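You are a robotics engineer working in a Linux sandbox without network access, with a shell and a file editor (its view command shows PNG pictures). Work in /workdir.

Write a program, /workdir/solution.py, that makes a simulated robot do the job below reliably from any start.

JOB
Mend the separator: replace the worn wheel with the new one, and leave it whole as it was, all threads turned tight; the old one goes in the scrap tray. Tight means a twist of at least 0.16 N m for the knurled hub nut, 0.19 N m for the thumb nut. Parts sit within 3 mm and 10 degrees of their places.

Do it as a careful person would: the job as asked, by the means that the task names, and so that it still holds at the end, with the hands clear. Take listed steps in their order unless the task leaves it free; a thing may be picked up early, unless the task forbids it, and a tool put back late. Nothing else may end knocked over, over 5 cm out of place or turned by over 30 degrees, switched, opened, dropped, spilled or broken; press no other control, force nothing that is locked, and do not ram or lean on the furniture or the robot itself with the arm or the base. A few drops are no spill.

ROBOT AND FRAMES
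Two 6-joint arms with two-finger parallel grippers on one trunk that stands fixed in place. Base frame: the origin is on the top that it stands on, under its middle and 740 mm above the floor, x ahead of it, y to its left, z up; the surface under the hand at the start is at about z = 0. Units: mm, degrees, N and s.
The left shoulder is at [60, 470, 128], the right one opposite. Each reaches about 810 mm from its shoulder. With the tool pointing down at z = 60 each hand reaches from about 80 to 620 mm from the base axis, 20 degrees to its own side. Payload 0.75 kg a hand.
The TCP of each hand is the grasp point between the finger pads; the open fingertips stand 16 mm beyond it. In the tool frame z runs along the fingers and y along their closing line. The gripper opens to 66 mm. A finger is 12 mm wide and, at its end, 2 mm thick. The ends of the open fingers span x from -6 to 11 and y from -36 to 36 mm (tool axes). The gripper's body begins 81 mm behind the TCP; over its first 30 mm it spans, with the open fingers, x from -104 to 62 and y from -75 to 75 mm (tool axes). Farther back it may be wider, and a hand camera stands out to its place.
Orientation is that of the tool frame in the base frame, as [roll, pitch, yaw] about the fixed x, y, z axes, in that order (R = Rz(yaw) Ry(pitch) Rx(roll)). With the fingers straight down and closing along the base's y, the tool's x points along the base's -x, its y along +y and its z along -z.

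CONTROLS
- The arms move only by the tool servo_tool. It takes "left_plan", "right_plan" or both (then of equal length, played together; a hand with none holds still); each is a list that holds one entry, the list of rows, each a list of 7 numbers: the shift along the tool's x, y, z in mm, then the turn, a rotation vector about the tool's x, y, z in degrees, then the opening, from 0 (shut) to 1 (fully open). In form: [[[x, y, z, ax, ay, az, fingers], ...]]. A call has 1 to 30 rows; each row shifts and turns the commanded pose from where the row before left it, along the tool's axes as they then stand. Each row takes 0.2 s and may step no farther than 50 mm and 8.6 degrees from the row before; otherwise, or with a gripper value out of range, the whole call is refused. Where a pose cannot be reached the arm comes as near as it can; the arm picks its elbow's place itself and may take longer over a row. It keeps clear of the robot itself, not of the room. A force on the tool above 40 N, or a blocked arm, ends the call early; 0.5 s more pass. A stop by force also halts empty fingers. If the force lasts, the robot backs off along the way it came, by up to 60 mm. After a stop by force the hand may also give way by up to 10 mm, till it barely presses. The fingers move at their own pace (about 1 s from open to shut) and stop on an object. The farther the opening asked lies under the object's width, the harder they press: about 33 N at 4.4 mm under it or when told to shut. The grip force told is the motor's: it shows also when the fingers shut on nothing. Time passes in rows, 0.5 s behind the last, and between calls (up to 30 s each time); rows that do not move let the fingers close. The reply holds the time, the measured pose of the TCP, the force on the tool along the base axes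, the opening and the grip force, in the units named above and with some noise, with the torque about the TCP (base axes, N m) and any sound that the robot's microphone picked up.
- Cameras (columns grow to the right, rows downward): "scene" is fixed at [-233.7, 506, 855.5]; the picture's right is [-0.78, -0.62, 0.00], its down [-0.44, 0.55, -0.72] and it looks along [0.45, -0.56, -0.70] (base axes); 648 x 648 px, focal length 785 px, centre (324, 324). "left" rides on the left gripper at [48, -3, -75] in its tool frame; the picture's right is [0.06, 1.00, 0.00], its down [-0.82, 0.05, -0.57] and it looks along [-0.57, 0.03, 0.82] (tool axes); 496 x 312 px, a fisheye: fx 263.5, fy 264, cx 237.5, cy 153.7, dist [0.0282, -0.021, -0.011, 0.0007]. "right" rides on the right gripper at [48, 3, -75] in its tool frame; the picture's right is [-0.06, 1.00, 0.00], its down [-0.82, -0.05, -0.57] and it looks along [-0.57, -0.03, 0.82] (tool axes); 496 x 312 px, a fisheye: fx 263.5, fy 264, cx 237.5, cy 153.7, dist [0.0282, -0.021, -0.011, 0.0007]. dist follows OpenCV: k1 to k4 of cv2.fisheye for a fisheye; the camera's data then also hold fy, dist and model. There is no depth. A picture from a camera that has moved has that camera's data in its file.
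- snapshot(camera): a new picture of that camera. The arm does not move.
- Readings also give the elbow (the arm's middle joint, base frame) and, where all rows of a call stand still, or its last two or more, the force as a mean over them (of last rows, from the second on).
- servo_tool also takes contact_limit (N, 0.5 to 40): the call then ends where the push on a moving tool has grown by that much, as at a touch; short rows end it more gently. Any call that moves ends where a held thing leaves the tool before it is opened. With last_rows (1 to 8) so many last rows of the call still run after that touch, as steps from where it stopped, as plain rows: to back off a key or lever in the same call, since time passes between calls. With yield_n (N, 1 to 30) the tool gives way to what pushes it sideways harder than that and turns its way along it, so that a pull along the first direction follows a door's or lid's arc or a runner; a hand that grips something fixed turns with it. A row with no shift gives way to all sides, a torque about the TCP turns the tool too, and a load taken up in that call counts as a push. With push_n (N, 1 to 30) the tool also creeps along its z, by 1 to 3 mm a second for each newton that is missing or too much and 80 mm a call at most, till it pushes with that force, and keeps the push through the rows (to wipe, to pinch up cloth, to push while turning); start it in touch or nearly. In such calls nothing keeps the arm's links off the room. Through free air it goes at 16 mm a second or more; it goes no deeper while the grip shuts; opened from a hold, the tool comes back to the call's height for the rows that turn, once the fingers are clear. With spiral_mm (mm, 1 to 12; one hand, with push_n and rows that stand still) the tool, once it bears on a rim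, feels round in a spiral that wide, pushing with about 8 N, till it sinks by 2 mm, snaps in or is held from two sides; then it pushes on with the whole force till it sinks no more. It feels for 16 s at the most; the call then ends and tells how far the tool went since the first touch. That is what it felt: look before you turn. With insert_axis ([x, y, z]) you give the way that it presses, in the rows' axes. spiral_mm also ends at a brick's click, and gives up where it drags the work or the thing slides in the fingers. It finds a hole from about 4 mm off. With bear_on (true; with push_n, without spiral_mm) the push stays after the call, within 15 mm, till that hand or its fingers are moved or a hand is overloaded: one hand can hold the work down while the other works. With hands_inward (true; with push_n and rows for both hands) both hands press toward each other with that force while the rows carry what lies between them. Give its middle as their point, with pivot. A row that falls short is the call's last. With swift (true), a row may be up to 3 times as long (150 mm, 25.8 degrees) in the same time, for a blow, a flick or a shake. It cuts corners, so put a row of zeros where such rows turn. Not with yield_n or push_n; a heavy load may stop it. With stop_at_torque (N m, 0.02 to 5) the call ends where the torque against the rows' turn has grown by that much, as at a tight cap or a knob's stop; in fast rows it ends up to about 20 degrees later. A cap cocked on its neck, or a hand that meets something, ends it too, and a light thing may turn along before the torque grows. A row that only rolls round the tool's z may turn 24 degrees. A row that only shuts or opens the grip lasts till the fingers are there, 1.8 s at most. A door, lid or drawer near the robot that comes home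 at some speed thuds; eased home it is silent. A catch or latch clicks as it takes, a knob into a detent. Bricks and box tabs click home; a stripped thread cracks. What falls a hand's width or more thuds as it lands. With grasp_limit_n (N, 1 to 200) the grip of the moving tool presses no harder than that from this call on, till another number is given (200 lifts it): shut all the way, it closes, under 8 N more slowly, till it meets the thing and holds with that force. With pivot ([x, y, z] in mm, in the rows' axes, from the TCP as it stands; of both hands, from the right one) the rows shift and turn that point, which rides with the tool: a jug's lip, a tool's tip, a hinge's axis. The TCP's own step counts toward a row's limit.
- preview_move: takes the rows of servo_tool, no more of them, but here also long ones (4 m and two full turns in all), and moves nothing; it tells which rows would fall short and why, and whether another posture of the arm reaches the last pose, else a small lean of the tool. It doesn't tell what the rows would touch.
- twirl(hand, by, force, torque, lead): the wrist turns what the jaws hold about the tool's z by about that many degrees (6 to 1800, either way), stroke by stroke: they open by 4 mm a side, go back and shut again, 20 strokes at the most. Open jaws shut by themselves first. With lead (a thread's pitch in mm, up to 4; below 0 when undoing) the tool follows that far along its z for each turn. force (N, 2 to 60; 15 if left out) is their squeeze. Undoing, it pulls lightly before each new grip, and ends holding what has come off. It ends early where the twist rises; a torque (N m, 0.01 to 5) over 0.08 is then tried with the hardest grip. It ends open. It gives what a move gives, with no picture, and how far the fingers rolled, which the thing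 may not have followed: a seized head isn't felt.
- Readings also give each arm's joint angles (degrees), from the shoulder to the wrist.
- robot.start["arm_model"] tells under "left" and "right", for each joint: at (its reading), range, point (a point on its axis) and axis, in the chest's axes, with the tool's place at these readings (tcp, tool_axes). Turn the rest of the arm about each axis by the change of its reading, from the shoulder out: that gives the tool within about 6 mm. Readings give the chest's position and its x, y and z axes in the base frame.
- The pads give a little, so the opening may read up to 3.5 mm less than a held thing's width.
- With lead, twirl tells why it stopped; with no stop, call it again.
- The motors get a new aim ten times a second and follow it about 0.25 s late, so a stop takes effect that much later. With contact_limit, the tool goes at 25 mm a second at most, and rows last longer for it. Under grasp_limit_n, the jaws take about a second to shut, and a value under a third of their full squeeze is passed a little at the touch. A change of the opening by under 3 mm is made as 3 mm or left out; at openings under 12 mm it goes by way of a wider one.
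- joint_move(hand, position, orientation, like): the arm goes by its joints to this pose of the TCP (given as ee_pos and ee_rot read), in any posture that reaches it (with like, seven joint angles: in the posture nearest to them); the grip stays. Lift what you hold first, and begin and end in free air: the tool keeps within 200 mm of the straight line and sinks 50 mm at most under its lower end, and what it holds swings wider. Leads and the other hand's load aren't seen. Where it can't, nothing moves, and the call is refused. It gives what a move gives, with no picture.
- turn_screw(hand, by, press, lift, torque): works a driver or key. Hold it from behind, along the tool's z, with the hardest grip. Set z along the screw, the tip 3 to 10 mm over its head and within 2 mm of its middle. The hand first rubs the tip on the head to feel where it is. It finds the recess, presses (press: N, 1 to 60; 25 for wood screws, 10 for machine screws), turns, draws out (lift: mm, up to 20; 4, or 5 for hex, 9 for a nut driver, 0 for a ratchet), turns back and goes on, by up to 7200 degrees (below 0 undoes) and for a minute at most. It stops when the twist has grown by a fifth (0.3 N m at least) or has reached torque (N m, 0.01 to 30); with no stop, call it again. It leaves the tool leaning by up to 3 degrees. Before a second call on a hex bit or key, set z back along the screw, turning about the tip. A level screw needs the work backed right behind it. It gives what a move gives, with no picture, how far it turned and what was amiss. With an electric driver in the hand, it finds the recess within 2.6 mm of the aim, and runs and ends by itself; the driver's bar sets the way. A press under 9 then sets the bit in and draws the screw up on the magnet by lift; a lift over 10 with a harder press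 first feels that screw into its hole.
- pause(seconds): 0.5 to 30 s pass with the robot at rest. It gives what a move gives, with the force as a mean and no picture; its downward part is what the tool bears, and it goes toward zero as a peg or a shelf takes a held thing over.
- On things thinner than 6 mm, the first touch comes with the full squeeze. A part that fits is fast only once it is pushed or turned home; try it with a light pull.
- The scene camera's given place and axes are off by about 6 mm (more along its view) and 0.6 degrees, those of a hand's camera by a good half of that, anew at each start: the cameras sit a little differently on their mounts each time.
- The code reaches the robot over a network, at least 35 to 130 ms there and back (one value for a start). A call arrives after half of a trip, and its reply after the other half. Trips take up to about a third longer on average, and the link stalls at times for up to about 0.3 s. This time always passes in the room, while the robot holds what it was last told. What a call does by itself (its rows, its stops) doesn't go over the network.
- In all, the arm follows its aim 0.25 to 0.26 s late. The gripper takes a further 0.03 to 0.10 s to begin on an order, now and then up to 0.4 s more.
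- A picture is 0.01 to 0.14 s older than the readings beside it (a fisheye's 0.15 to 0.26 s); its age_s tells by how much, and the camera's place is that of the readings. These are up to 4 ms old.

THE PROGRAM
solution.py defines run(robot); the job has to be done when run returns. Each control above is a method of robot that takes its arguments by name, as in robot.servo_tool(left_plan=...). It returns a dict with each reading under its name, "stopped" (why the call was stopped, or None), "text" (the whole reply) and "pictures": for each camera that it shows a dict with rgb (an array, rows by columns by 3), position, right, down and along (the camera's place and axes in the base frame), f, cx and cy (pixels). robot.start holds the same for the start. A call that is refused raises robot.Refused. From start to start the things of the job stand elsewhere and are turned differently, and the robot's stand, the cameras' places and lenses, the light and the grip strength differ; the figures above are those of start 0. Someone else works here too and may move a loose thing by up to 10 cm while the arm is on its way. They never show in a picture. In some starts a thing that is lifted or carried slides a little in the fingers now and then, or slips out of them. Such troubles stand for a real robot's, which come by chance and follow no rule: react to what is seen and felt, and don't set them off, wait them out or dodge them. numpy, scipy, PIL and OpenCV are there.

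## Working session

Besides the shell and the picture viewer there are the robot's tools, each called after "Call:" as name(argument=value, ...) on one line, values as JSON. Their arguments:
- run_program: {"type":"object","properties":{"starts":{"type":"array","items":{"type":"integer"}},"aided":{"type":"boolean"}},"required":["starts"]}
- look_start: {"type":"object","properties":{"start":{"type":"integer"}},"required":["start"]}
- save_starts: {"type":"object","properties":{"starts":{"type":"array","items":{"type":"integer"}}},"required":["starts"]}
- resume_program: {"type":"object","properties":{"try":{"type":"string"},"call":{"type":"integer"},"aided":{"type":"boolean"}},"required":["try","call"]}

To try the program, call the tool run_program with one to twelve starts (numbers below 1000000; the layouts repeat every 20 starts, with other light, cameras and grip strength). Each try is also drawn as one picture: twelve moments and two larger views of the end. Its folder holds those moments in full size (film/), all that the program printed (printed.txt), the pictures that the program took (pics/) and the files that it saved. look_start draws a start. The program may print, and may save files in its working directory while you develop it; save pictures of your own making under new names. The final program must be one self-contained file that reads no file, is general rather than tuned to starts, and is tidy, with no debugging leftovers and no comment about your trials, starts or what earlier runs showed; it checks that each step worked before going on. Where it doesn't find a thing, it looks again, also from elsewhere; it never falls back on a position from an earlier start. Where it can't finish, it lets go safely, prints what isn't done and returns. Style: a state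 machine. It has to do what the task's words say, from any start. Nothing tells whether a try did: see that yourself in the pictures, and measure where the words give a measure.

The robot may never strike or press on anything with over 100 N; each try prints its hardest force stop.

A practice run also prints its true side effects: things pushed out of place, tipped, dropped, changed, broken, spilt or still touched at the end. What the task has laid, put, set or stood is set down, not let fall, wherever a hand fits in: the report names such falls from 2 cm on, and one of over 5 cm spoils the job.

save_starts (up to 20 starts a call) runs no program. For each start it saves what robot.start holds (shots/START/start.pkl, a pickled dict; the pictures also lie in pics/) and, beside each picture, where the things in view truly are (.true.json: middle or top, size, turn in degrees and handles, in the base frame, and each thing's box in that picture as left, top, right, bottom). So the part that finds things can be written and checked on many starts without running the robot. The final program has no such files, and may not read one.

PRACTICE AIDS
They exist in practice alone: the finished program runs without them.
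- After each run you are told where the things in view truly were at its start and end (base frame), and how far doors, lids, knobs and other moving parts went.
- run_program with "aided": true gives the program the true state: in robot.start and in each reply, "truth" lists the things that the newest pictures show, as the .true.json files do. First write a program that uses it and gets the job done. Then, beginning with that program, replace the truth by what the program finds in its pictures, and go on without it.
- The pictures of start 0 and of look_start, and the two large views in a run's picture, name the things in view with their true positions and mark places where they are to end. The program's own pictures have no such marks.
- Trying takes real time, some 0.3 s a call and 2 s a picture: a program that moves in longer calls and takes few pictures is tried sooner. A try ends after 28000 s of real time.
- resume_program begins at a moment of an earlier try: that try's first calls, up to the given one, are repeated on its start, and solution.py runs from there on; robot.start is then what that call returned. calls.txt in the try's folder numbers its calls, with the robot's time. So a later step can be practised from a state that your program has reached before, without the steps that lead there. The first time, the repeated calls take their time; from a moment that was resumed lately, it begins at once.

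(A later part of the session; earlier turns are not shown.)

View /tmp/a.png

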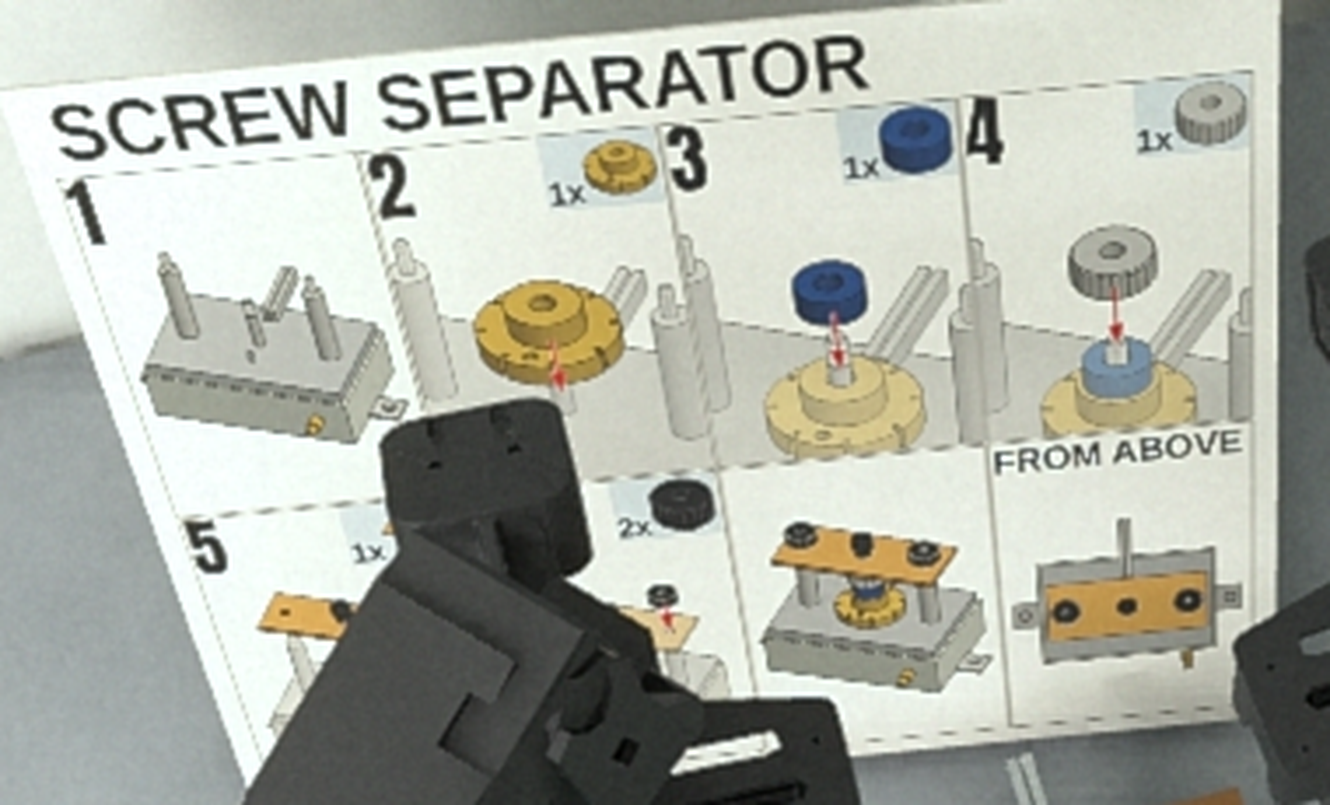

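View /tmp/b.png

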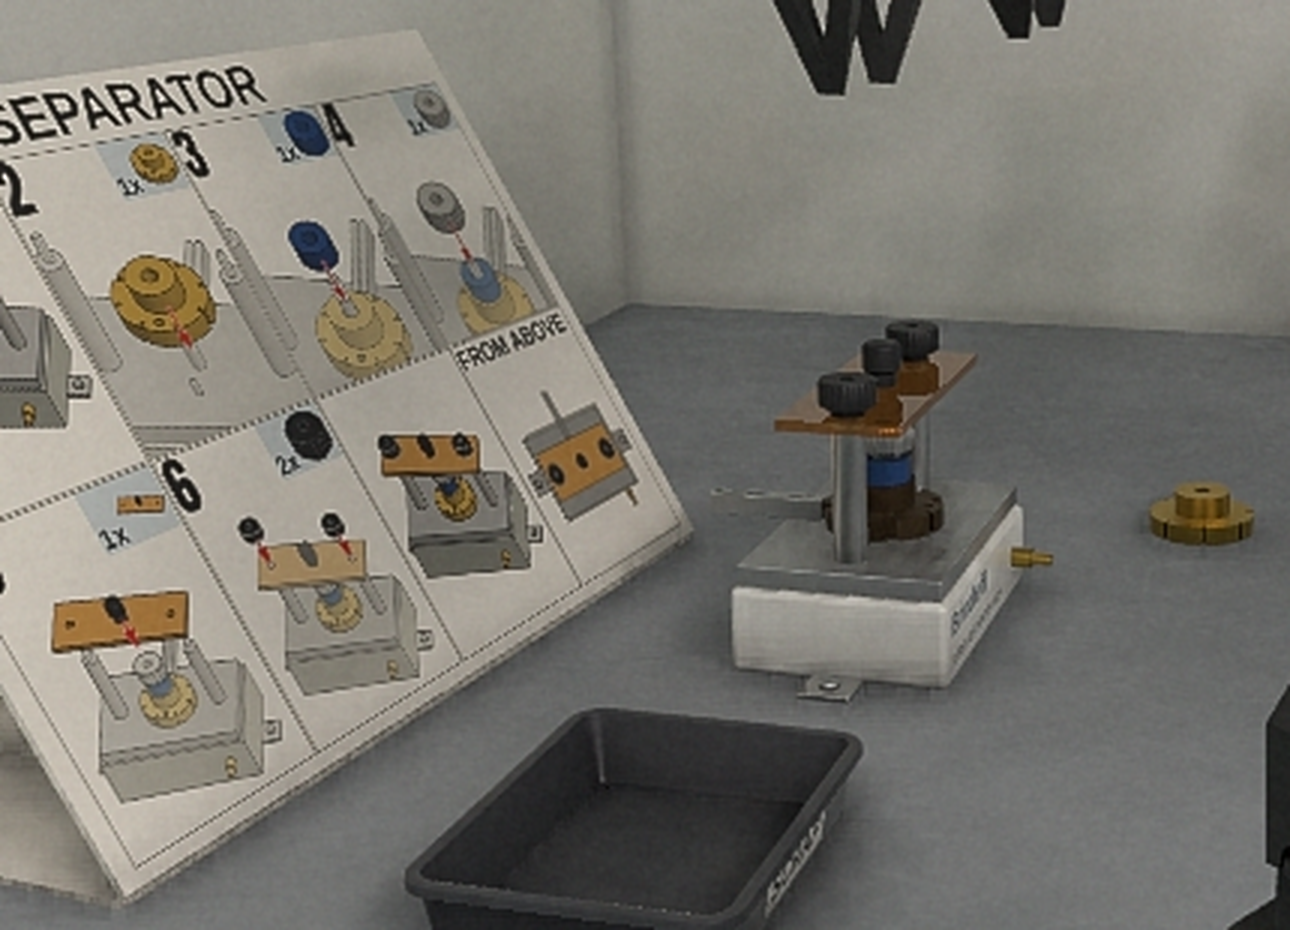

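```bash
mkdir -p /workdir/dev && cd /workdir && cat > solution.py <<'EOF'
import numpy as np, pickle, time, os
from scipy.spatial.transform import Rotation as Rot

LOG=[]
def rec(tag,r):
    LOG.append((tag,r)); return r
def pose(r,h):
    return np.array(r[h+'_ee_pos'],float), Rot.from_euler('xyz',r[h+'_ee_rot'],degrees=True).as_matrix()
DOWN=np.diag([-1.,1,-1])
def rows(p,R,p2,R2,g,step=40,ang=8):
    rv=Rot.from_matrix(R.T@R2).as_rotvec(degrees=True)
    n=int(max(1,np.ceil(np.linalg.norm(p2-p)/step),np.ceil(np.linalg.norm(rv)/ang)))
    out=[];Rc=R.copy()
    for i in range(n):
        out.append([*map(float,Rc.T@(p2-p)/n),*map(float,rv/n),g])
        Rc=Rc@Rot.from_rotvec(rv/n,degrees=True).as_matrix()
    return out
def run(robot):
    print(os.getcwd(), os.listdir('.'), os.path.exists('/workdir/dev'))
    print([m for m in dir(robot) if not m.startswith('_')])
    r=robot.start
    T={t['name']+str(i):t for i,t in enumerate(r['truth'])} if isinstance(r['truth'],list) else r['truth']
    print(T)
    X=280.
    p,R=pose(r,'left')
    first=True
    for tgt in [(X,60,260),(X,60,200),(X,112,200),(X,112,170),(X,112,170),(X,112,171),(X,112,172),(X,113,172),(X,114,172),(X,115,172),(X,116,172),(X+1,116,172),(X+2,116,172),(X+3,116,172),(X+4,116,172),(X,8,170),(X-60,60,200),(X-120,-38,200),(X-120,-38,100),(X-120,-38,250)]:
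        p2=np.array(tgt,float)
        t0=time.time()
        r=robot.servo_tool(left_plan=[rows(p,R,p2,DOWN,1.0)])
        p,R=p2,DOWN
        if first: print(r['text']); print(r.keys()); first=False
        print(tgt,r['t'],r['left_ee_pos'],r['left_ee_rot'],r['left_wrist_force'],r['left_joint angles'],list(r.get('pictures',{})),round(time.time()-t0,2))
        rec('move',r)
        if tgt in [(X,60,260),(X,60,200),(X,112,200),(X,112,171),(X,8,170),(X-60,60,200),(X-120,-38,200),(X-120,-38,100)]:
            t0=time.time()
            s=robot.snapshot(camera='left'); rec('snap',s)
            print('   snap',s.keys(),s['text'][:200],round(time.time()-t0,2))
    pickle.dump(LOG,open('log.pkl','wb'))
EOF
```

```text
(no output)
```

Call:
run_program(starts=[0], aided=true)

```text
start 0: the program ran to its end; ended at 19 s after 28 calls; force stops 0; side effects: none; picture: runs/002_start0/film.png
truly, at the start (base frame, mm): new wheel middle [160.0, -38.0, 11.0], turned -178.0 degrees; spacer collar middle [280.0, 60.0, 78.0], turned -90.0 degrees; wheel guard middle [280.0, 60.0, 125.0], turned -90.0 degrees; thumb nut middle [280.0, 112.0, 125.0], turned -90.0 degrees; thumb nut middle [280.0, 8.0, 125.0], turned -90.0 degrees; worn wheel middle [280.0, 60.0, 61.0], turned -90.0 degrees; scrap tray top [290.0, 320.0, 3.0], turned -90.0 degrees; scrap tray middle [290.0, 320.0, 15.0], turned -90.0 degrees; leaflet middle [493.0, 24.0, 133.0], turned -87.0 degrees
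truly, at the end (base frame, mm): new wheel middle [160.0, -38.0, 11.0], turned -178.0 degrees; spacer collar middle [280.0, 60.0, 78.0], turned -90.0 degrees; wheel guard middle [280.0, 60.0, 125.0], turned -90.0 degrees; knurled hub nut middle [280.0, 60.0, 91.0], turned -90.0 degrees; thumb nut middle [280.0, 112.0, 125.0], turned -90.0 degrees; thumb nut middle [280.0, 8.0, 125.0], turned -90.0 degrees; worn wheel middle [280.0, 60.0, 61.0], turned -90.0 degrees; scrap tray top [290.0, 320.0, 3.0], turned -90.0 degrees; leaflet middle [493.0, 24.0, 133.0], turned -87.0 degrees; scrap tray middle [290.0, 320.0, 15.0], turned -90.0 degrees
5.3 [278.5, 109.5, 167.3] [179.6, 0.0, 179.9] [0.5, -2.6, 0.6] [58.9, 13.0, 0.0, 84.6, -0.2, 82.8, 58.7] [] 0.68
(280.0, 112, 171) 6.0 [278.5, 109.6, 167.3] [179.6, 0.0, 179.9] [0.6, -1.4, -0.3] [58.9, 13.0, 0.0, 84.6, -0.2, 82.8, 58.7] [] 1.23
   snap dict_keys(['stopped', 'text', 'taken', 'truth', 'pictures']) taken 1.38
(280.0, 112, 172) 6.9 [278.1, 110.4, 167.6] [179.3, -0.2, 179.9] [-0.4, 0.1, -0.5] [58.9, 13.0, 0.0, 84.6, -0.2, 83.1, 58.7] [] 0.76
(280.0, 113, 172) 7.6 [278.5, 110.7, 167.7] [179.3, -0.2, 179.8] [-0.6, -0.9, -0.7] [58.8, 13.0, 0.0, 84.6, -0.2, 83.1, 58.6] [] 0.86
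(280.0, 114, 172) 8.4 [278.9, 111.0, 167.6] [179.4, -0.1, 179.8] [0.2, -2.7, 0.4] [58.7, 13.0, 0.0, 84.6, -0.2, 83.0, 58.5] [] 0.77
(280.0, 115, 172) 9.1 [279.0, 111.3, 167.2] [179.4, -0.2, 179.8] [1.0, -2.1, 0.9] [58.7, 12.9, 0.0, 84.7, -0.2, 83.0, 58.5] [] 0.75
(280.0, 116, 172) 9.9 [278.6, 112.2, 167.1] [179.3, -0.2, 179.8] [1.4, -2.4, 0.1] [58.7, 12.8, 0.0, 85.0, -0.2, 83.0, 58.5] [] 0.77
(281.0, 116, 172) 10.7 [280.0, 113.4, 166.8] [179.3, -0.2, 179.9] [1.1, -2.3, 0.1] [58.4, 12.8, 0.0, 85.0, -0.2, 82.9, 58.3] [] 0.78
(282.0, 116, 172) 11.4 [280.3, 113.7, 166.8] [179.3, -0.2, 179.9] [0.6, -1.5, 0.3] [58.4, 12.8, 0.0, 85.0, -0.2, 82.9, 58.2] [] 1.25
(283.0, 116, 172) 12.2 [280.7, 114.0, 166.7] [179.3, -0.2, 179.9] [-0.5, -0.5, -0.8] [58.3, 12.8, 0.0, 85.1, -0.2, 82.9, 58.1] [] 0.71
(284.0, 116, 172) 13.0 [281.6, 114.3, 166.7] [179.3, -0.2, 179.9] [0.7, -0.7, 1.0] [58.2, 12.8, 0.0, 85.1, -0.2, 82.9, 58.0] [] 0.72
(280.0, 8, 170) 14.1 [280.2, 10.7, 168.2] [179.5, 0.0, 179.7] [-1.2, 3.6, -0.8] [64.4, 32.6, 0.0, 53.7, -0.2, 94.2, 64.1] [] 1.08
   snap dict_keys(['stopped', 'text', 'taken', 'truth', 'pictures']) taken 1.46
(220.0, 60, 200) 15.4 [222.5, 57.1, 193.3] [179.0, -0.1, 179.8] [1.3, -4.3, 1.5] [68.6, 17.5, 0.0, 73.2, -0.3, 90.3, 68.4] [] 1.3
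   snap dict_keys(['stopped', 'text', 'taken', 'truth', 'pictures']) taken 1.49
(160.0, -38, 200) 16.7 [160.2, -37.4, 196.9] [179.3, 0.3, 179.6] [-1.2, 3.7, -1.6] [79.0, 36.4, 0.0, 41.6, -0.4, 102.7, 78.4] [] 0.91
   snap dict_keys(['stopped', 'text', 'taken', 'truth', 'pictures']) taken 1.38
(160.0, -38, 100) 17.9 [160.0, -39.4, 94.6] [179.1, 0.3, 179.6] [0.2, -2.9, 0.2] [79.1, 36.1, 0.0, 61.7, -0.4, 83.1, 78.6] [] 1.15
   snap dict_keys(['stopped', 'text', 'taken', 'truth', 'pictures']) taken 1.36
(160.0, -38, 250) 19.5 [160.7, -37.4, 240.4] [179.4, 0.4, -179.9] [0.8, 1.4, 0.1] [78.9, 45.9, 0.0, 15.0, -0.5, 119.6, 78.8] [] 1.48
```

```bash
cd /workdir/runs/002_start0; ls -R . | head -60; head -c 4500 printed.txt; cat calls.txt | head -8
```

```text
.:
calls.txt
film
film.png
log.pkl
pics
printed.txt
solution.py

./film:
00_0s.png
01_0s.png
02_5s.png
03_5s.png
04_5s.png
05_11s.png
06_11s.png
07_17s.png
08_17s.png
09_17s.png
10_19s.png
11_19s.png

./pics:
000_left.json
000_left.png
000_right.json
000_right.png
000_scene.json
000_scene.png
002_left.json
002_left.png
004_left.json
004_left.png
006_left.json
006_left.png
011_left.json
011_left.png
023_left.json
023_left.png
025_left.json
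025_left.png
028_left.json
028_left.png
030_left.json
030_left.png
/workdir/runs/002_start0 ['.link', 'solution.py', 'printed.txt', 'pics'] True
['Refused', 'start']
{'new wheel0': {'name': 'new wheel', 'centre': [160.0, -38.0, 11.0], 'size': [56.0, 56.0, 22.0], 'yaw': -178.0, 'tilt': 0, 'foot_top_z': [0.0, 22.0]}, 'spacer collar1': {'name': 'spacer collar', 'centre': [280.0, 60.0, 78.0], 'size': [25.0, 25.0, 11.0], 'yaw': -90.0, 'tilt': 0, 'foot_top_z': [72.0, 83.0]}, 'wheel guard2': {'name': 'wheel guard', 'centre': [280.0, 60.0, 125.0], 'size': [136.0, 56.0, 25.0], 'yaw': -90.0, 'tilt': 0, 'foot_top_z': [112.0, 137.0]}, 'thumb nut3': {'name': 'thumb nut', 'centre': [280.0, 112.0, 125.0], 'size': [26.0, 26.0, 16.0], 'yaw': -90.0, 'tilt': 0, 'foot_top_z': [117.0, 133.0]}, 'thumb nut4': {'name': 'thumb nut', 'centre': [280.0, 8.0, 125.0], 'size': [26.0, 26.0, 16.0], 'yaw': -90.0, 'tilt': 0, 'foot_top_z': [117.0, 133.0]}, 'worn wheel5': {'name': 'worn wheel', 'centre': [280.0, 60.0, 61.0], 'size': [56.0, 56.0, 22.0], 'yaw': -90.0, 'tilt': 0, 'foot_top_z': [50.0, 72.0]}, 'scrap tray6': {'name': 'scrap tray', 'top': [290.0, 320.0, 3.0], 'size': [120.0, 90.0], 'yaw': -90.0}, 'scrap tray7': {'name': 'scrap tray', 'centre': [290.0, 320.0, 15.0], 'size': [150.0, 120.0, 30.0], 'yaw': -90.0, 'tilt': 0, 'foot_top_z': [0.0, 30.0]}, 'leaflet8': {'name': 'leaflet', 'centre': [493.0, 24.0, 133.0], 'size': [420.0, 193.0, 265.0], 'yaw': -87.0, 'tilt': 0, 'foot_top_z': [0.0, 265.0]}}
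t: 1.6
left_ee_pos: [280.7, 62.5, 258.7]
left_ee_rot: [179.4, -0.3, 179.8]
left_wrist_force: [-2.2, 3.5, -2.0]
left_moment: [0.02, -0.02, -0.06]
left_opening: 66.1
left_finger_force: 0.1
left_joint angles: [61.6, 24.1, 0.0, 50.3, 0.0, 106.3, 61.3]
left_elbow: [144.0, 314.1, 377.9]
right_ee_pos: [300.0, -469.8, 324.3]
right_ee_rot: [-179.9, -1.0, -179.6]
right_wrist_force: [-0.2, 0.6, -0.3]
right_moment: [-0.02, 0.0, 0.03]
right_opening: 66.1
right_finger_force: 0.0
right_joint angles: [0.2, -19.1, 0.0, 91.0, -0.1, 109.1, -0.3]
right_elbow: [17.9, -470.0, 431.0]
left joints allow a turn about the tool's z of: [230.0, -110.0]
chest position: [-0.2, 0.0, 128.0]
chest axes: [[1.0, 0.0, 0.0], [0.0, 1.0, 0.0], [0.0, 0.0, 1.0]]
dict_keys(['stopped', 'text', 't', 'left_ee_pos', 'left_ee_rot', 'left_wrist_force', 'left_moment', 'left_opening', 'left_finger_force', 'left_joint angles', 'left_elbow', 'right_ee_pos', 'right_ee_rot', 'right_wrist_force', 'right_moment', 'right_opening', 'right_finger_force', 'right_joint angles', 'right_elbow', "left joints allow a turn about the tool's z of", 'chest position', 'chest axes', 'truth', 'pictures'])
(280.0, 60, 260) 1.6 [280.7, 62.5, 258.7] [179.4, -0.3, 179.8] [-2.2, 3.5, -2.0] [61.6, 24.1, 0.0, 50.3, 0.0, 106.3, 61.3] [] 1.53
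   snap dict_keys(['stopped', 'text', 'taken', 'truth', 'pictures']) taken 1.62
(280.0, 60, 200) 2.6 [282.9, 58.5, 192.1] [178.9, -0.4, -180.0] [2.3, -3.5, 1.3] [61.6, 23.0, 0.0, 64.9, -0.1, 93.2, 61.5] [] 0.88
   snap dict_keys(['stopped', 'text', 'taken', 'truth', 'pictures']) taken 1.57
(280.0, 112, 200) 3.7 [279.7, 107.6, 195.0] [179.3, -0.2, -180.0] [1.5, -3.1, -0.3] [58.9, 13.2, 0.0, 79.0, -0.2, 88.5, 58.8] [] 1.04
   snap dict_keys(['stopped', 'text', 'taken', 'truth', 'pictures']) taken 1.58
(280.0, 112, 170) 4.5 [278.7, 109.4, 168.6] [179.6, 0.0, 179.9] [0.8, -2.1, 0.8] [58.9, 13.0, 0.0, 84.4, -0.2, 83.0, 58.8] [] 0.92
(280.0, 112, 170) 5.3 [278.5, 109.5, 167.3] [179.6, 0.0, 179.9] [0.5, -2.6, 0.6] [58.9, 13.0, 0.0, 84.6, -0.2, 82.8, 58.7] [] 0.68
(280.0, 112, 171) 6.0 [278.5, 109.6, 167.3] [179.6, 0.0, 179.9] [0.6, -1.4, -0.3] [58.9, 13.0, 0.0, 84.6, -0.2, 82.8, 58.7] [] 1.23
   snap dict_keys(['stopped', 'text', 'taken', 'truth', 'pictures']) taken 1.38
(280.0, 112, 172) 6.9 [278.1, 110.4, 167.6] [179.3, -0.2, 179.9] [-0.4, 0.1, -0.5] [58.9, 13.0, 0.0, 84.6, -0.2, 83.1, 58.7] [] 0.76
(280.0, 113, 172) 7.6 [278.5, 110.7, 167.7] [179.3, -0.2, 179.8] [-0.6, -0.9, -0.7] [58.8, 13.0, 0.0, 84.6, -0.2, 83.1, 58.6] [] 0.86
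(280.0, 114, 172) 8.4 [278.9, 111.0, 167.6] [179.4, -0.1, 179.8] [0.2, -2.7, 0.4] [58.7, 13.0, 0.0, 84.6, -0.2, 83.0, 58.5] [] 0.77
(280.0, 115, 172) 9.1 [279.0, 111.3, 167.2] [179.4, -0.2, 179.8] [1.0, -2.1, 0.9] [58.7, 12.9, 0.0, 84.7, -0.2, 83.0, 58.5] [] 0.75
(280.0, 116, 172) 9.9 [278.6, 112.2, 167.1] [179.3, -0.2, 179.8] [1.4, -2.4, 0.1] [58.7, 12.8, 0.0, 85.0, -0.2, 83.0, 58.5] [] 0.77
(281.0, 116, 172) 10.7 [280.0, 113.4, 166.8] [179.3, -0.2, 179.9] [1.1, -2.3, 0.1] [58.4, 12.8, 0.0, 85.0, -0.2, 82.9, 58.3] [] 0.78
(282.0, 116, 172)1 1.6 s servo_tool
2 1.6 s snapshot
3 2.6 s servo_tool
4 2.7 s snapshot
5 3.7 s servo_tool
6 3.7 s snapshot
7 4.5 s servo_tool
8 5.3 s servo_tool
```

```bash
cd /workdir; cat > dev/mont.py <<'EOF'
import sys
from PIL import Image, ImageDraw
def mont(files,out,cols=2,scale=1.0,crop=None):
    ims=[Image.open(f).convert('RGB') for f in files]
    if crop: ims=[i.crop(crop) for i in ims]
    ims=[i.resize((int(i.width*scale),int(i.height*scale)),Image.BICUBIC) for i in ims]
    w=max(i.width for i in ims);h=max(i.height for i in ims)
    M=Image.new('RGB',(w*cols,h*((len(ims)+cols-1)//cols)))
    for k,i in enumerate(ims):
        ImageDraw.Draw(i).text((2,i.height-12),files[k].split('/')[-1],fill=(255,0,255))
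        M.paste(i,((k%cols)*w,(k//cols)*h))
    M.save(out)
if __name__=='__main__':
    mont(sys.argv[4:],sys.argv[1],int(sys.argv[2]),float(sys.argv[3]))
EOF
cd runs/002_start0/pics; python3 /workdir/dev/mont.py /tmp/a.png 2 1.4 002_left.png 004_left.png 006_left.png 011_left.png 023_left.png 025_left.png 028_left.png 030_left.png
```

```text
(no output)
```

View /tmp/a.png

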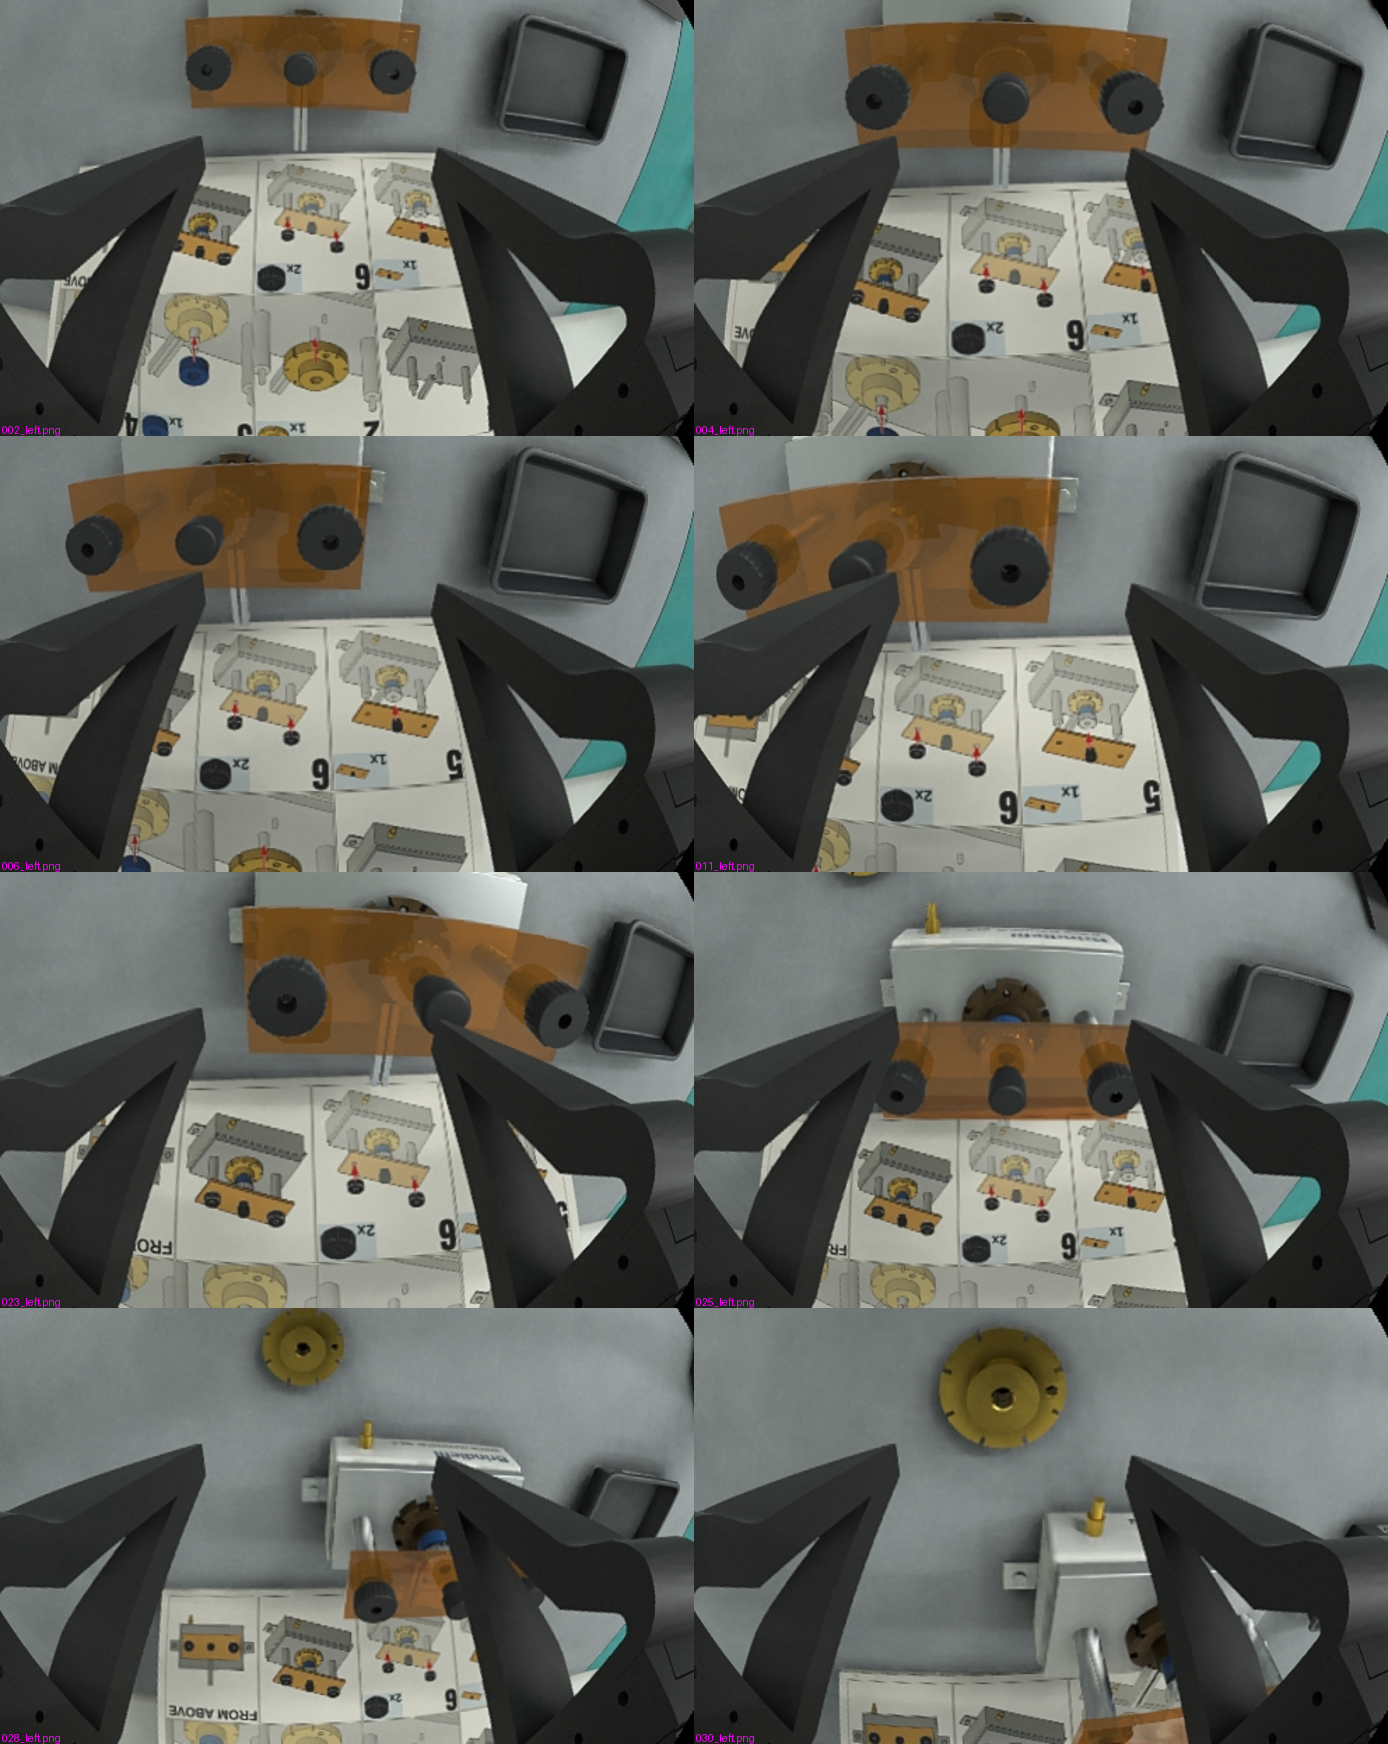

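```bash
cd /workdir; cat > dev/util.py <<'EOF'
import numpy as np, json, pickle, cv2
from PIL import Image
from scipy.spatial.transform import Rotation as Rot
class Cam:
    def __init__(s,p):
        s.rgb=p.get('rgb'); s.p=np.array(p['position'],float)
        R=np.array([p['right'],p['down'],p['along']],float).T
        u,_,v=np.linalg.svd(R); s.R=u@v
        s.f=np.array([p['f'],p.get('fy',p['f'])],float); s.c=np.array([p['cx'],p['cy']],float)
        s.k=np.array(p['dist'],float) if p.get('model')=='fisheye' else None
    def projc(s,Q):
        Q=np.asarray(Q,float)
        if s.k is None: return Q[...,:2]/Q[...,2:]*s.f+s.c
        r=np.hypot(Q[...,0],Q[...,1])+1e-12; th=np.arctan2(r,Q[...,2]); t2=th*th
        d=th*(1+t2*(s.k[0]+t2*(s.k[1]+t2*(s.k[2]+t2*s.k[3]))))
        return Q[...,:2]*(d/r)[...,None]*s.f+s.c
    def proj(s,P): return s.projc((np.asarray(P,float)-s.p)@s.R)
    def rayc(s,uv):
        m=(np.asarray(uv,float)-s.c)/s.f
        if s.k is None:
            v=np.concatenate([m,np.ones(m.shape[:-1]+(1,))],-1); return v/np.linalg.norm(v,axis=-1,keepdims=True)
        d=np.hypot(m[...,0],m[...,1])+1e-12; th=d.copy()
        for _ in range(8):
            t2=th*th; th=d/(1+t2*(s.k[0]+t2*(s.k[1]+t2*(s.k[2]+t2*s.k[3]))))
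        return np.concatenate([m*(np.sin(th)/d)[...,None],np.cos(th)[...,None]],-1)
    def ray(s,uv): return s.rayc(uv)@s.R.T
    def onz(s,uv,z):
        r=s.ray(uv); return s.p+r*((z-s.p[2])/r[...,2])[...,None]
def load(path):
    p=json.load(open(path.replace('.png','.json'))); p['rgb']=np.array(Image.open(path).convert('RGB')); return Cam(p)
def circle(c,r,n=60):
    a=np.linspace(0,2*np.pi,n); return np.array(c,float)+r*np.stack([np.cos(a),np.sin(a),0*a],1)
def poly(P,n=20):
    P=np.array(P,float); return np.concatenate([np.linspace(P[i],P[(i+1)%len(P)],n) for i in range(len(P))])
def draw(cam,curves,scale=3,col=(0,255,0),img=None,gamma=1.0):
    if img is None:
        img=cv2.resize((255*(cam.rgb/255.)**gamma).astype(np.uint8),None,fx=scale,fy=scale,interpolation=cv2.INTER_CUBIC)
    for C in curves:
        uv=(cam.proj(C)+0.5)*scale-0.5
        cv2.polylines(img,[np.round(uv*16).astype(np.int32)],False,col,1,cv2.LINE_AA,4)
    return img
def save(img,f): Image.fromarray(img).save(f)
EOF
cat > /tmp/t.py <<'EOF'
import sys; sys.path.insert(0,'/workdir/dev')
from util import *
X=280
cur=[circle([X,112,133],13),circle([X,8,133],13),circle([X,60,137],8),poly([[X-28,-8,117],[X+28,-8,117],[X+28,128,117],[X-28,128,117]]),circle([160,-38,10],28),circle([160,-38,22],15),circle([X,60,60],28)]
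ims=[draw(load(f'/workdir/runs/002_start0/pics/{n:03d}_left.png'),cur,scale=2,gamma=0.7)[:400,100:850] for n in [4,11,25,30]]
save(np.vstack([np.hstack(ims[:2]),np.hstack(ims[2:])]),'/tmp/a.png')
EOF
python3 /tmp/t.py
```

```text
(no output)
```

View /tmp/a.png

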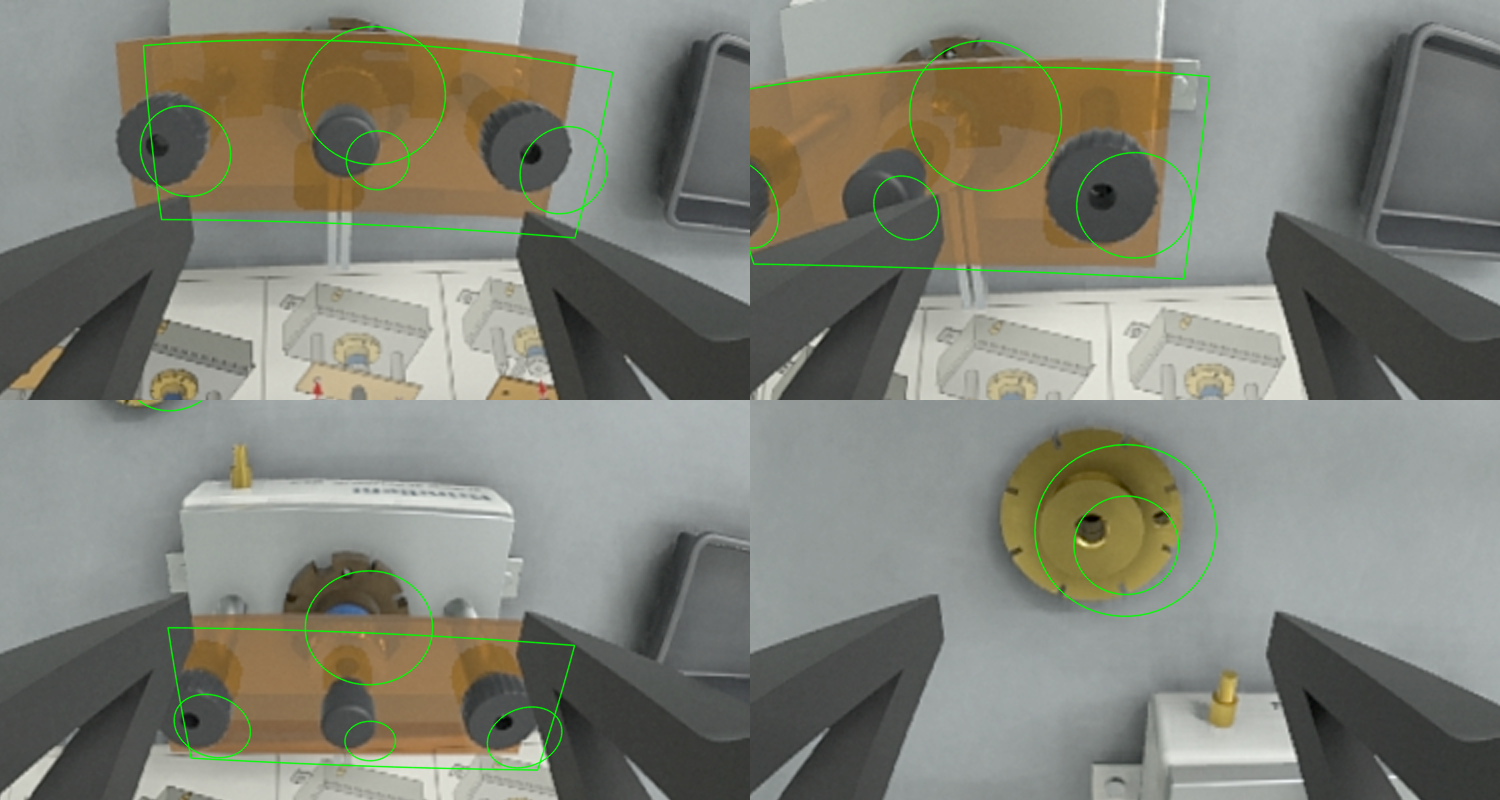

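```bash
cd /workdir && cat > dev/base0.py <<'EOF'
import numpy as np, pickle, time, os
from scipy.spatial.transform import Rotation as Rot
LOG=[]
def pose(r,h):
    return np.array(r[h+'_ee_pos'],float), Rot.from_euler('xyz',r[h+'_ee_rot'],degrees=True).as_matrix()
DOWN=np.diag([-1.,1,-1])
def rz(a): return Rot.from_euler('z',a,degrees=True).as_matrix()
def ry(a): return Rot.from_euler('y',a,degrees=True).as_matrix()
def rx(a): return Rot.from_euler('x',a,degrees=True).as_matrix()
def rows(p,R,p2,R2,g,step=40,ang=8):
    rv=Rot.from_matrix(R.T@R2).as_rotvec(degrees=True)
    n=int(max(1,np.ceil(np.linalg.norm(p2-p)/step),np.ceil(np.linalg.norm(rv)/ang)))
    out=[];Rc=R.copy()
    for i in range(n):
        out.append([*map(float,Rc.T@(p2-p)/n),*map(float,rv/n),g])
        Rc=Rc@Rot.from_rotvec(rv/n,degrees=True).as_matrix()
    return out
EOF
cat dev/base0.py > solution.py; cat >> solution.py <<'EOF'
def run(robot):
    r=robot.start
    X=[t for t in r['truth'] if t['name']=='wheel guard'][0]['centre'][0]
    LOG.append(('start',r,None))
    p,R=pose(r,'left')
    rng=np.random.default_rng(1)
    views=[]
    C=np.array([X,60,100.])
    for yaw,pitch,roll,d,off in [(0,0,0,110,(-30,0)),(0,0,0,110,(-60,0)),(0,0,0,160,(-60,0)),(0,0,0,100,(-90,0)),(0,0,0,100,(-40,50)),(0,0,0,100,(-40,-50)),
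         (0,20,0,110,(-20,0)),(0,30,0,130,(0,0)),(0,-20,0,100,(-50,0)),(0,-40,0,110,(-30,0)),(0,0,20,110,(-40,0)),(0,0,-20,110,(-40,0)),
         (30,0,0,100,(-40,0)),(60,0,0,100,(-40,0)),(90,0,0,100,(-40,0)),(45,0,0,100,(-40,0)),(0,0,0,110,(-30,0)),(-30,0,0,100,(-40,0)),(-60,0,0,100,(-40,0)),(-90,0,0,100,(-40,0)),(-120,0,0,100,(-40,0)),(-150,0,0,100,(-40,0)),(-180,0,0,100,(-40,0)),
         (-90,-20,0,100,(-40,0)),(-60,-35,0,110,(-30,0)),(0,0,0,110,(-30,0)),(0,0,0,200,(-40,100)),(0,0,0,200,(-40,-60)),(0,0,0,110,(-30,0))]:
        Q=rz(yaw)@ry(pitch)@rx(roll)
        p2=C+Q@np.array([off[0],off[1],d]); R2=Q@DOWN
        rr=rows(p,R,p2,R2,1.0)+[[0,0,0,0,0,0,1.0]]*2
        r=robot.servo_tool(left_plan=[rr]); p,R=p2,R2
        s=robot.snapshot(camera='left')
        LOG.append(('view',r,s['pictures']['left'],p2,R2))
        if r['stopped']: print(r['text'])
    for g in [0.8,0.6,0.45,0.35,0.2,0.0,1.0]:
        r=robot.servo_tool(left_plan=[[[0,0,0,0,0,0,g]]*6])
        s=robot.snapshot(camera='left')
        LOG.append(('grip',r,s['pictures']['left'],p,R))
    pickle.dump(LOG,open('log.pkl','wb'))
EOF
```

```text
(no output)
```

Call:
run_program(starts=[0,3,5], aided=true)

```text
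start 0: the program ran to its end; ended at 70 s after 72 calls; force stops 0; side effects: none; picture: runs/003_start0/film.png
truly, at the start (base frame, mm): new wheel middle [160.0, -38.0, 11.0], turned -178.0 degrees; spacer collar middle [280.0, 60.0, 78.0], turned -90.0 degrees; wheel guard middle [280.0, 60.0, 125.0], turned -90.0 degrees; thumb nut middle [280.0, 112.0, 125.0], turned -90.0 degrees; thumb nut middle [280.0, 8.0, 125.0], turned -90.0 degrees; worn wheel middle [280.0, 60.0, 61.0], turned -90.0 degrees; scrap tray top [290.0, 320.0, 3.0], turned -90.0 degrees; scrap tray middle [290.0, 320.0, 15.0], turned -90.0 degrees; leaflet middle [493.0, 24.0, 133.0], turned -87.0 degrees
truly, at the end (base frame, mm): new wheel middle [160.0, -38.0, 11.0], turned -178.0 degrees; spacer collar middle [280.0, 60.0, 78.0], turned -90.0 degrees; wheel guard middle [280.0, 60.0, 125.0], turned -90.0 degrees; thumb nut middle [280.0, 112.0, 125.0], turned -90.0 degrees; thumb nut middle [280.0, 8.0, 125.0], turned -90.0 degrees; worn wheel middle [280.0, 60.0, 61.0], turned -90.0 degrees; scrap tray top [290.0, 320.0, 3.0], turned -90.0 degrees; leaflet middle [493.0, 24.0, 133.0], turned -87.0 degrees; scrap tray middle [290.0, 320.0, 15.0], turned -90.0 degrees

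start 3: the program ran to its end; ended at 70 s after 72 calls; force stops 0; side effects: none; picture: runs/003_start3/film.png
truly, at the start (base frame, mm): new wheel middle [163.0, 59.0, 11.0], turned 120.0 degrees; spacer collar middle [330.0, 60.0, 78.0], turned -90.0 degrees; wheel guard middle [330.0, 60.0, 125.0], turned -90.0 degrees; knurled hub nut middle [330.0, 60.0, 91.0], turned -90.0 degrees; thumb nut middle [330.0, 112.0, 125.0], turned -90.0 degrees; thumb nut middle [330.0, 8.0, 125.0], turned -90.0 degrees; worn wheel middle [330.0, 60.0, 61.0], turned -90.0 degrees; scrap tray top [340.0, 320.0, 3.0], turned -90.0 degrees; scrap tray middle [340.0, 320.0, 15.0], turned -90.0 degrees; leaflet middle [620.0, 167.0, 133.0], turned -88.0 degrees
truly, at the end (base frame, mm): new wheel middle [163.0, 59.0, 11.0], turned 120.0 degrees; spacer collar middle [330.0, 60.0, 78.0], turned -90.0 degrees; wheel guard middle [330.0, 60.0, 125.0], turned -90.0 degrees; knurled hub nut middle [330.0, 60.0, 91.0], turned -90.0 degrees; thumb nut middle [330.0, 112.0, 125.0], turned -90.0 degrees; thumb nut middle [330.0, 8.0, 125.0], turned -90.0 degrees; worn wheel middle [330.0, 60.0, 61.0], turned -90.0 degrees; scrap tray top [340.0, 320.0, 3.0], turned -90.0 degrees; scrap tray middle [340.0, 320.0, 15.0], turned -90.0 degrees; leaflet middle [620.0, 167.0, 133.0], turned -88.0 degrees

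start 5: the program ran to its end; ended at 70 s after 72 calls; force stops 0; side effects: none; picture: runs/003_start5/film.png
truly, at the start (base frame, mm): new wheel middle [263.0, -109.0, 11.0], turned 111.0 degrees; spacer collar middle [230.0, 60.0, 78.0], turned -90.0 degrees; wheel guard middle [230.0, 60.0, 125.0], turned -90.0 degrees; thumb nut middle [230.0, 112.0, 125.0], turned -90.0 degrees; thumb nut middle [230.0, 8.0, 125.0], turned -90.0 degrees; worn wheel middle [230.0, 60.0, 61.0], turned -90.0 degrees; scrap tray top [240.0, 320.0, 3.0], turned -90.0 degrees; scrap tray middle [240.0, 320.0, 15.0], turned -90.0 degrees; leaflet middle [482.0, 100.0, 133.0], turned -81.0 degrees
truly, at the end (base frame, mm): new wheel middle [263.0, -109.0, 11.0], turned 111.0 degrees; spacer collar middle [230.0, 60.0, 78.0], turned -90.0 degrees; wheel guard middle [230.0, 60.0, 125.0], turned -90.0 degrees; thumb nut middle [230.0, 112.0, 125.0], turned -90.0 degrees; thumb nut middle [230.0, 8.0, 125.0], turned -90.0 degrees; worn wheel middle [230.0, 60.0, 61.0], turned -90.0 degrees; scrap tray top [240.0, 320.0, 3.0], turned -90.0 degrees; leaflet middle [482.0, 100.0, 133.0], turned -81.0 degrees; scrap tray middle [240.0, 320.0, 15.0], turned -90.0 degrees
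```

```bash
cd /workdir/runs/003_start3/pics; ls *_left.png | tr '\n' ' '; F=($(ls *_left.png)); python3 /workdir/dev/mont.py /tmp/a.png 3 1.0 ${F[@]:7:18}; cat ../printed.txt
```

```text
000_left.png 002_left.png 004_left.png 007_left.png 009_left.png 011_left.png 013_left.png 016_left.png 018_left.png 020_left.png 022_left.png 025_left.png 027_left.png 030_left.png 032_left.png 034_left.png 037_left.png 039_left.png 041_left.png 044_left.png 046_left.png 048_left.png 051_left.png 053_left.png 056_left.png 058_left.png 060_left.png 063_left.png 065_left.png 067_left.png 070_left.png 072_left.png 074_left.png 077_left.png 079_left.png 081_left.png 084_left.png 
```

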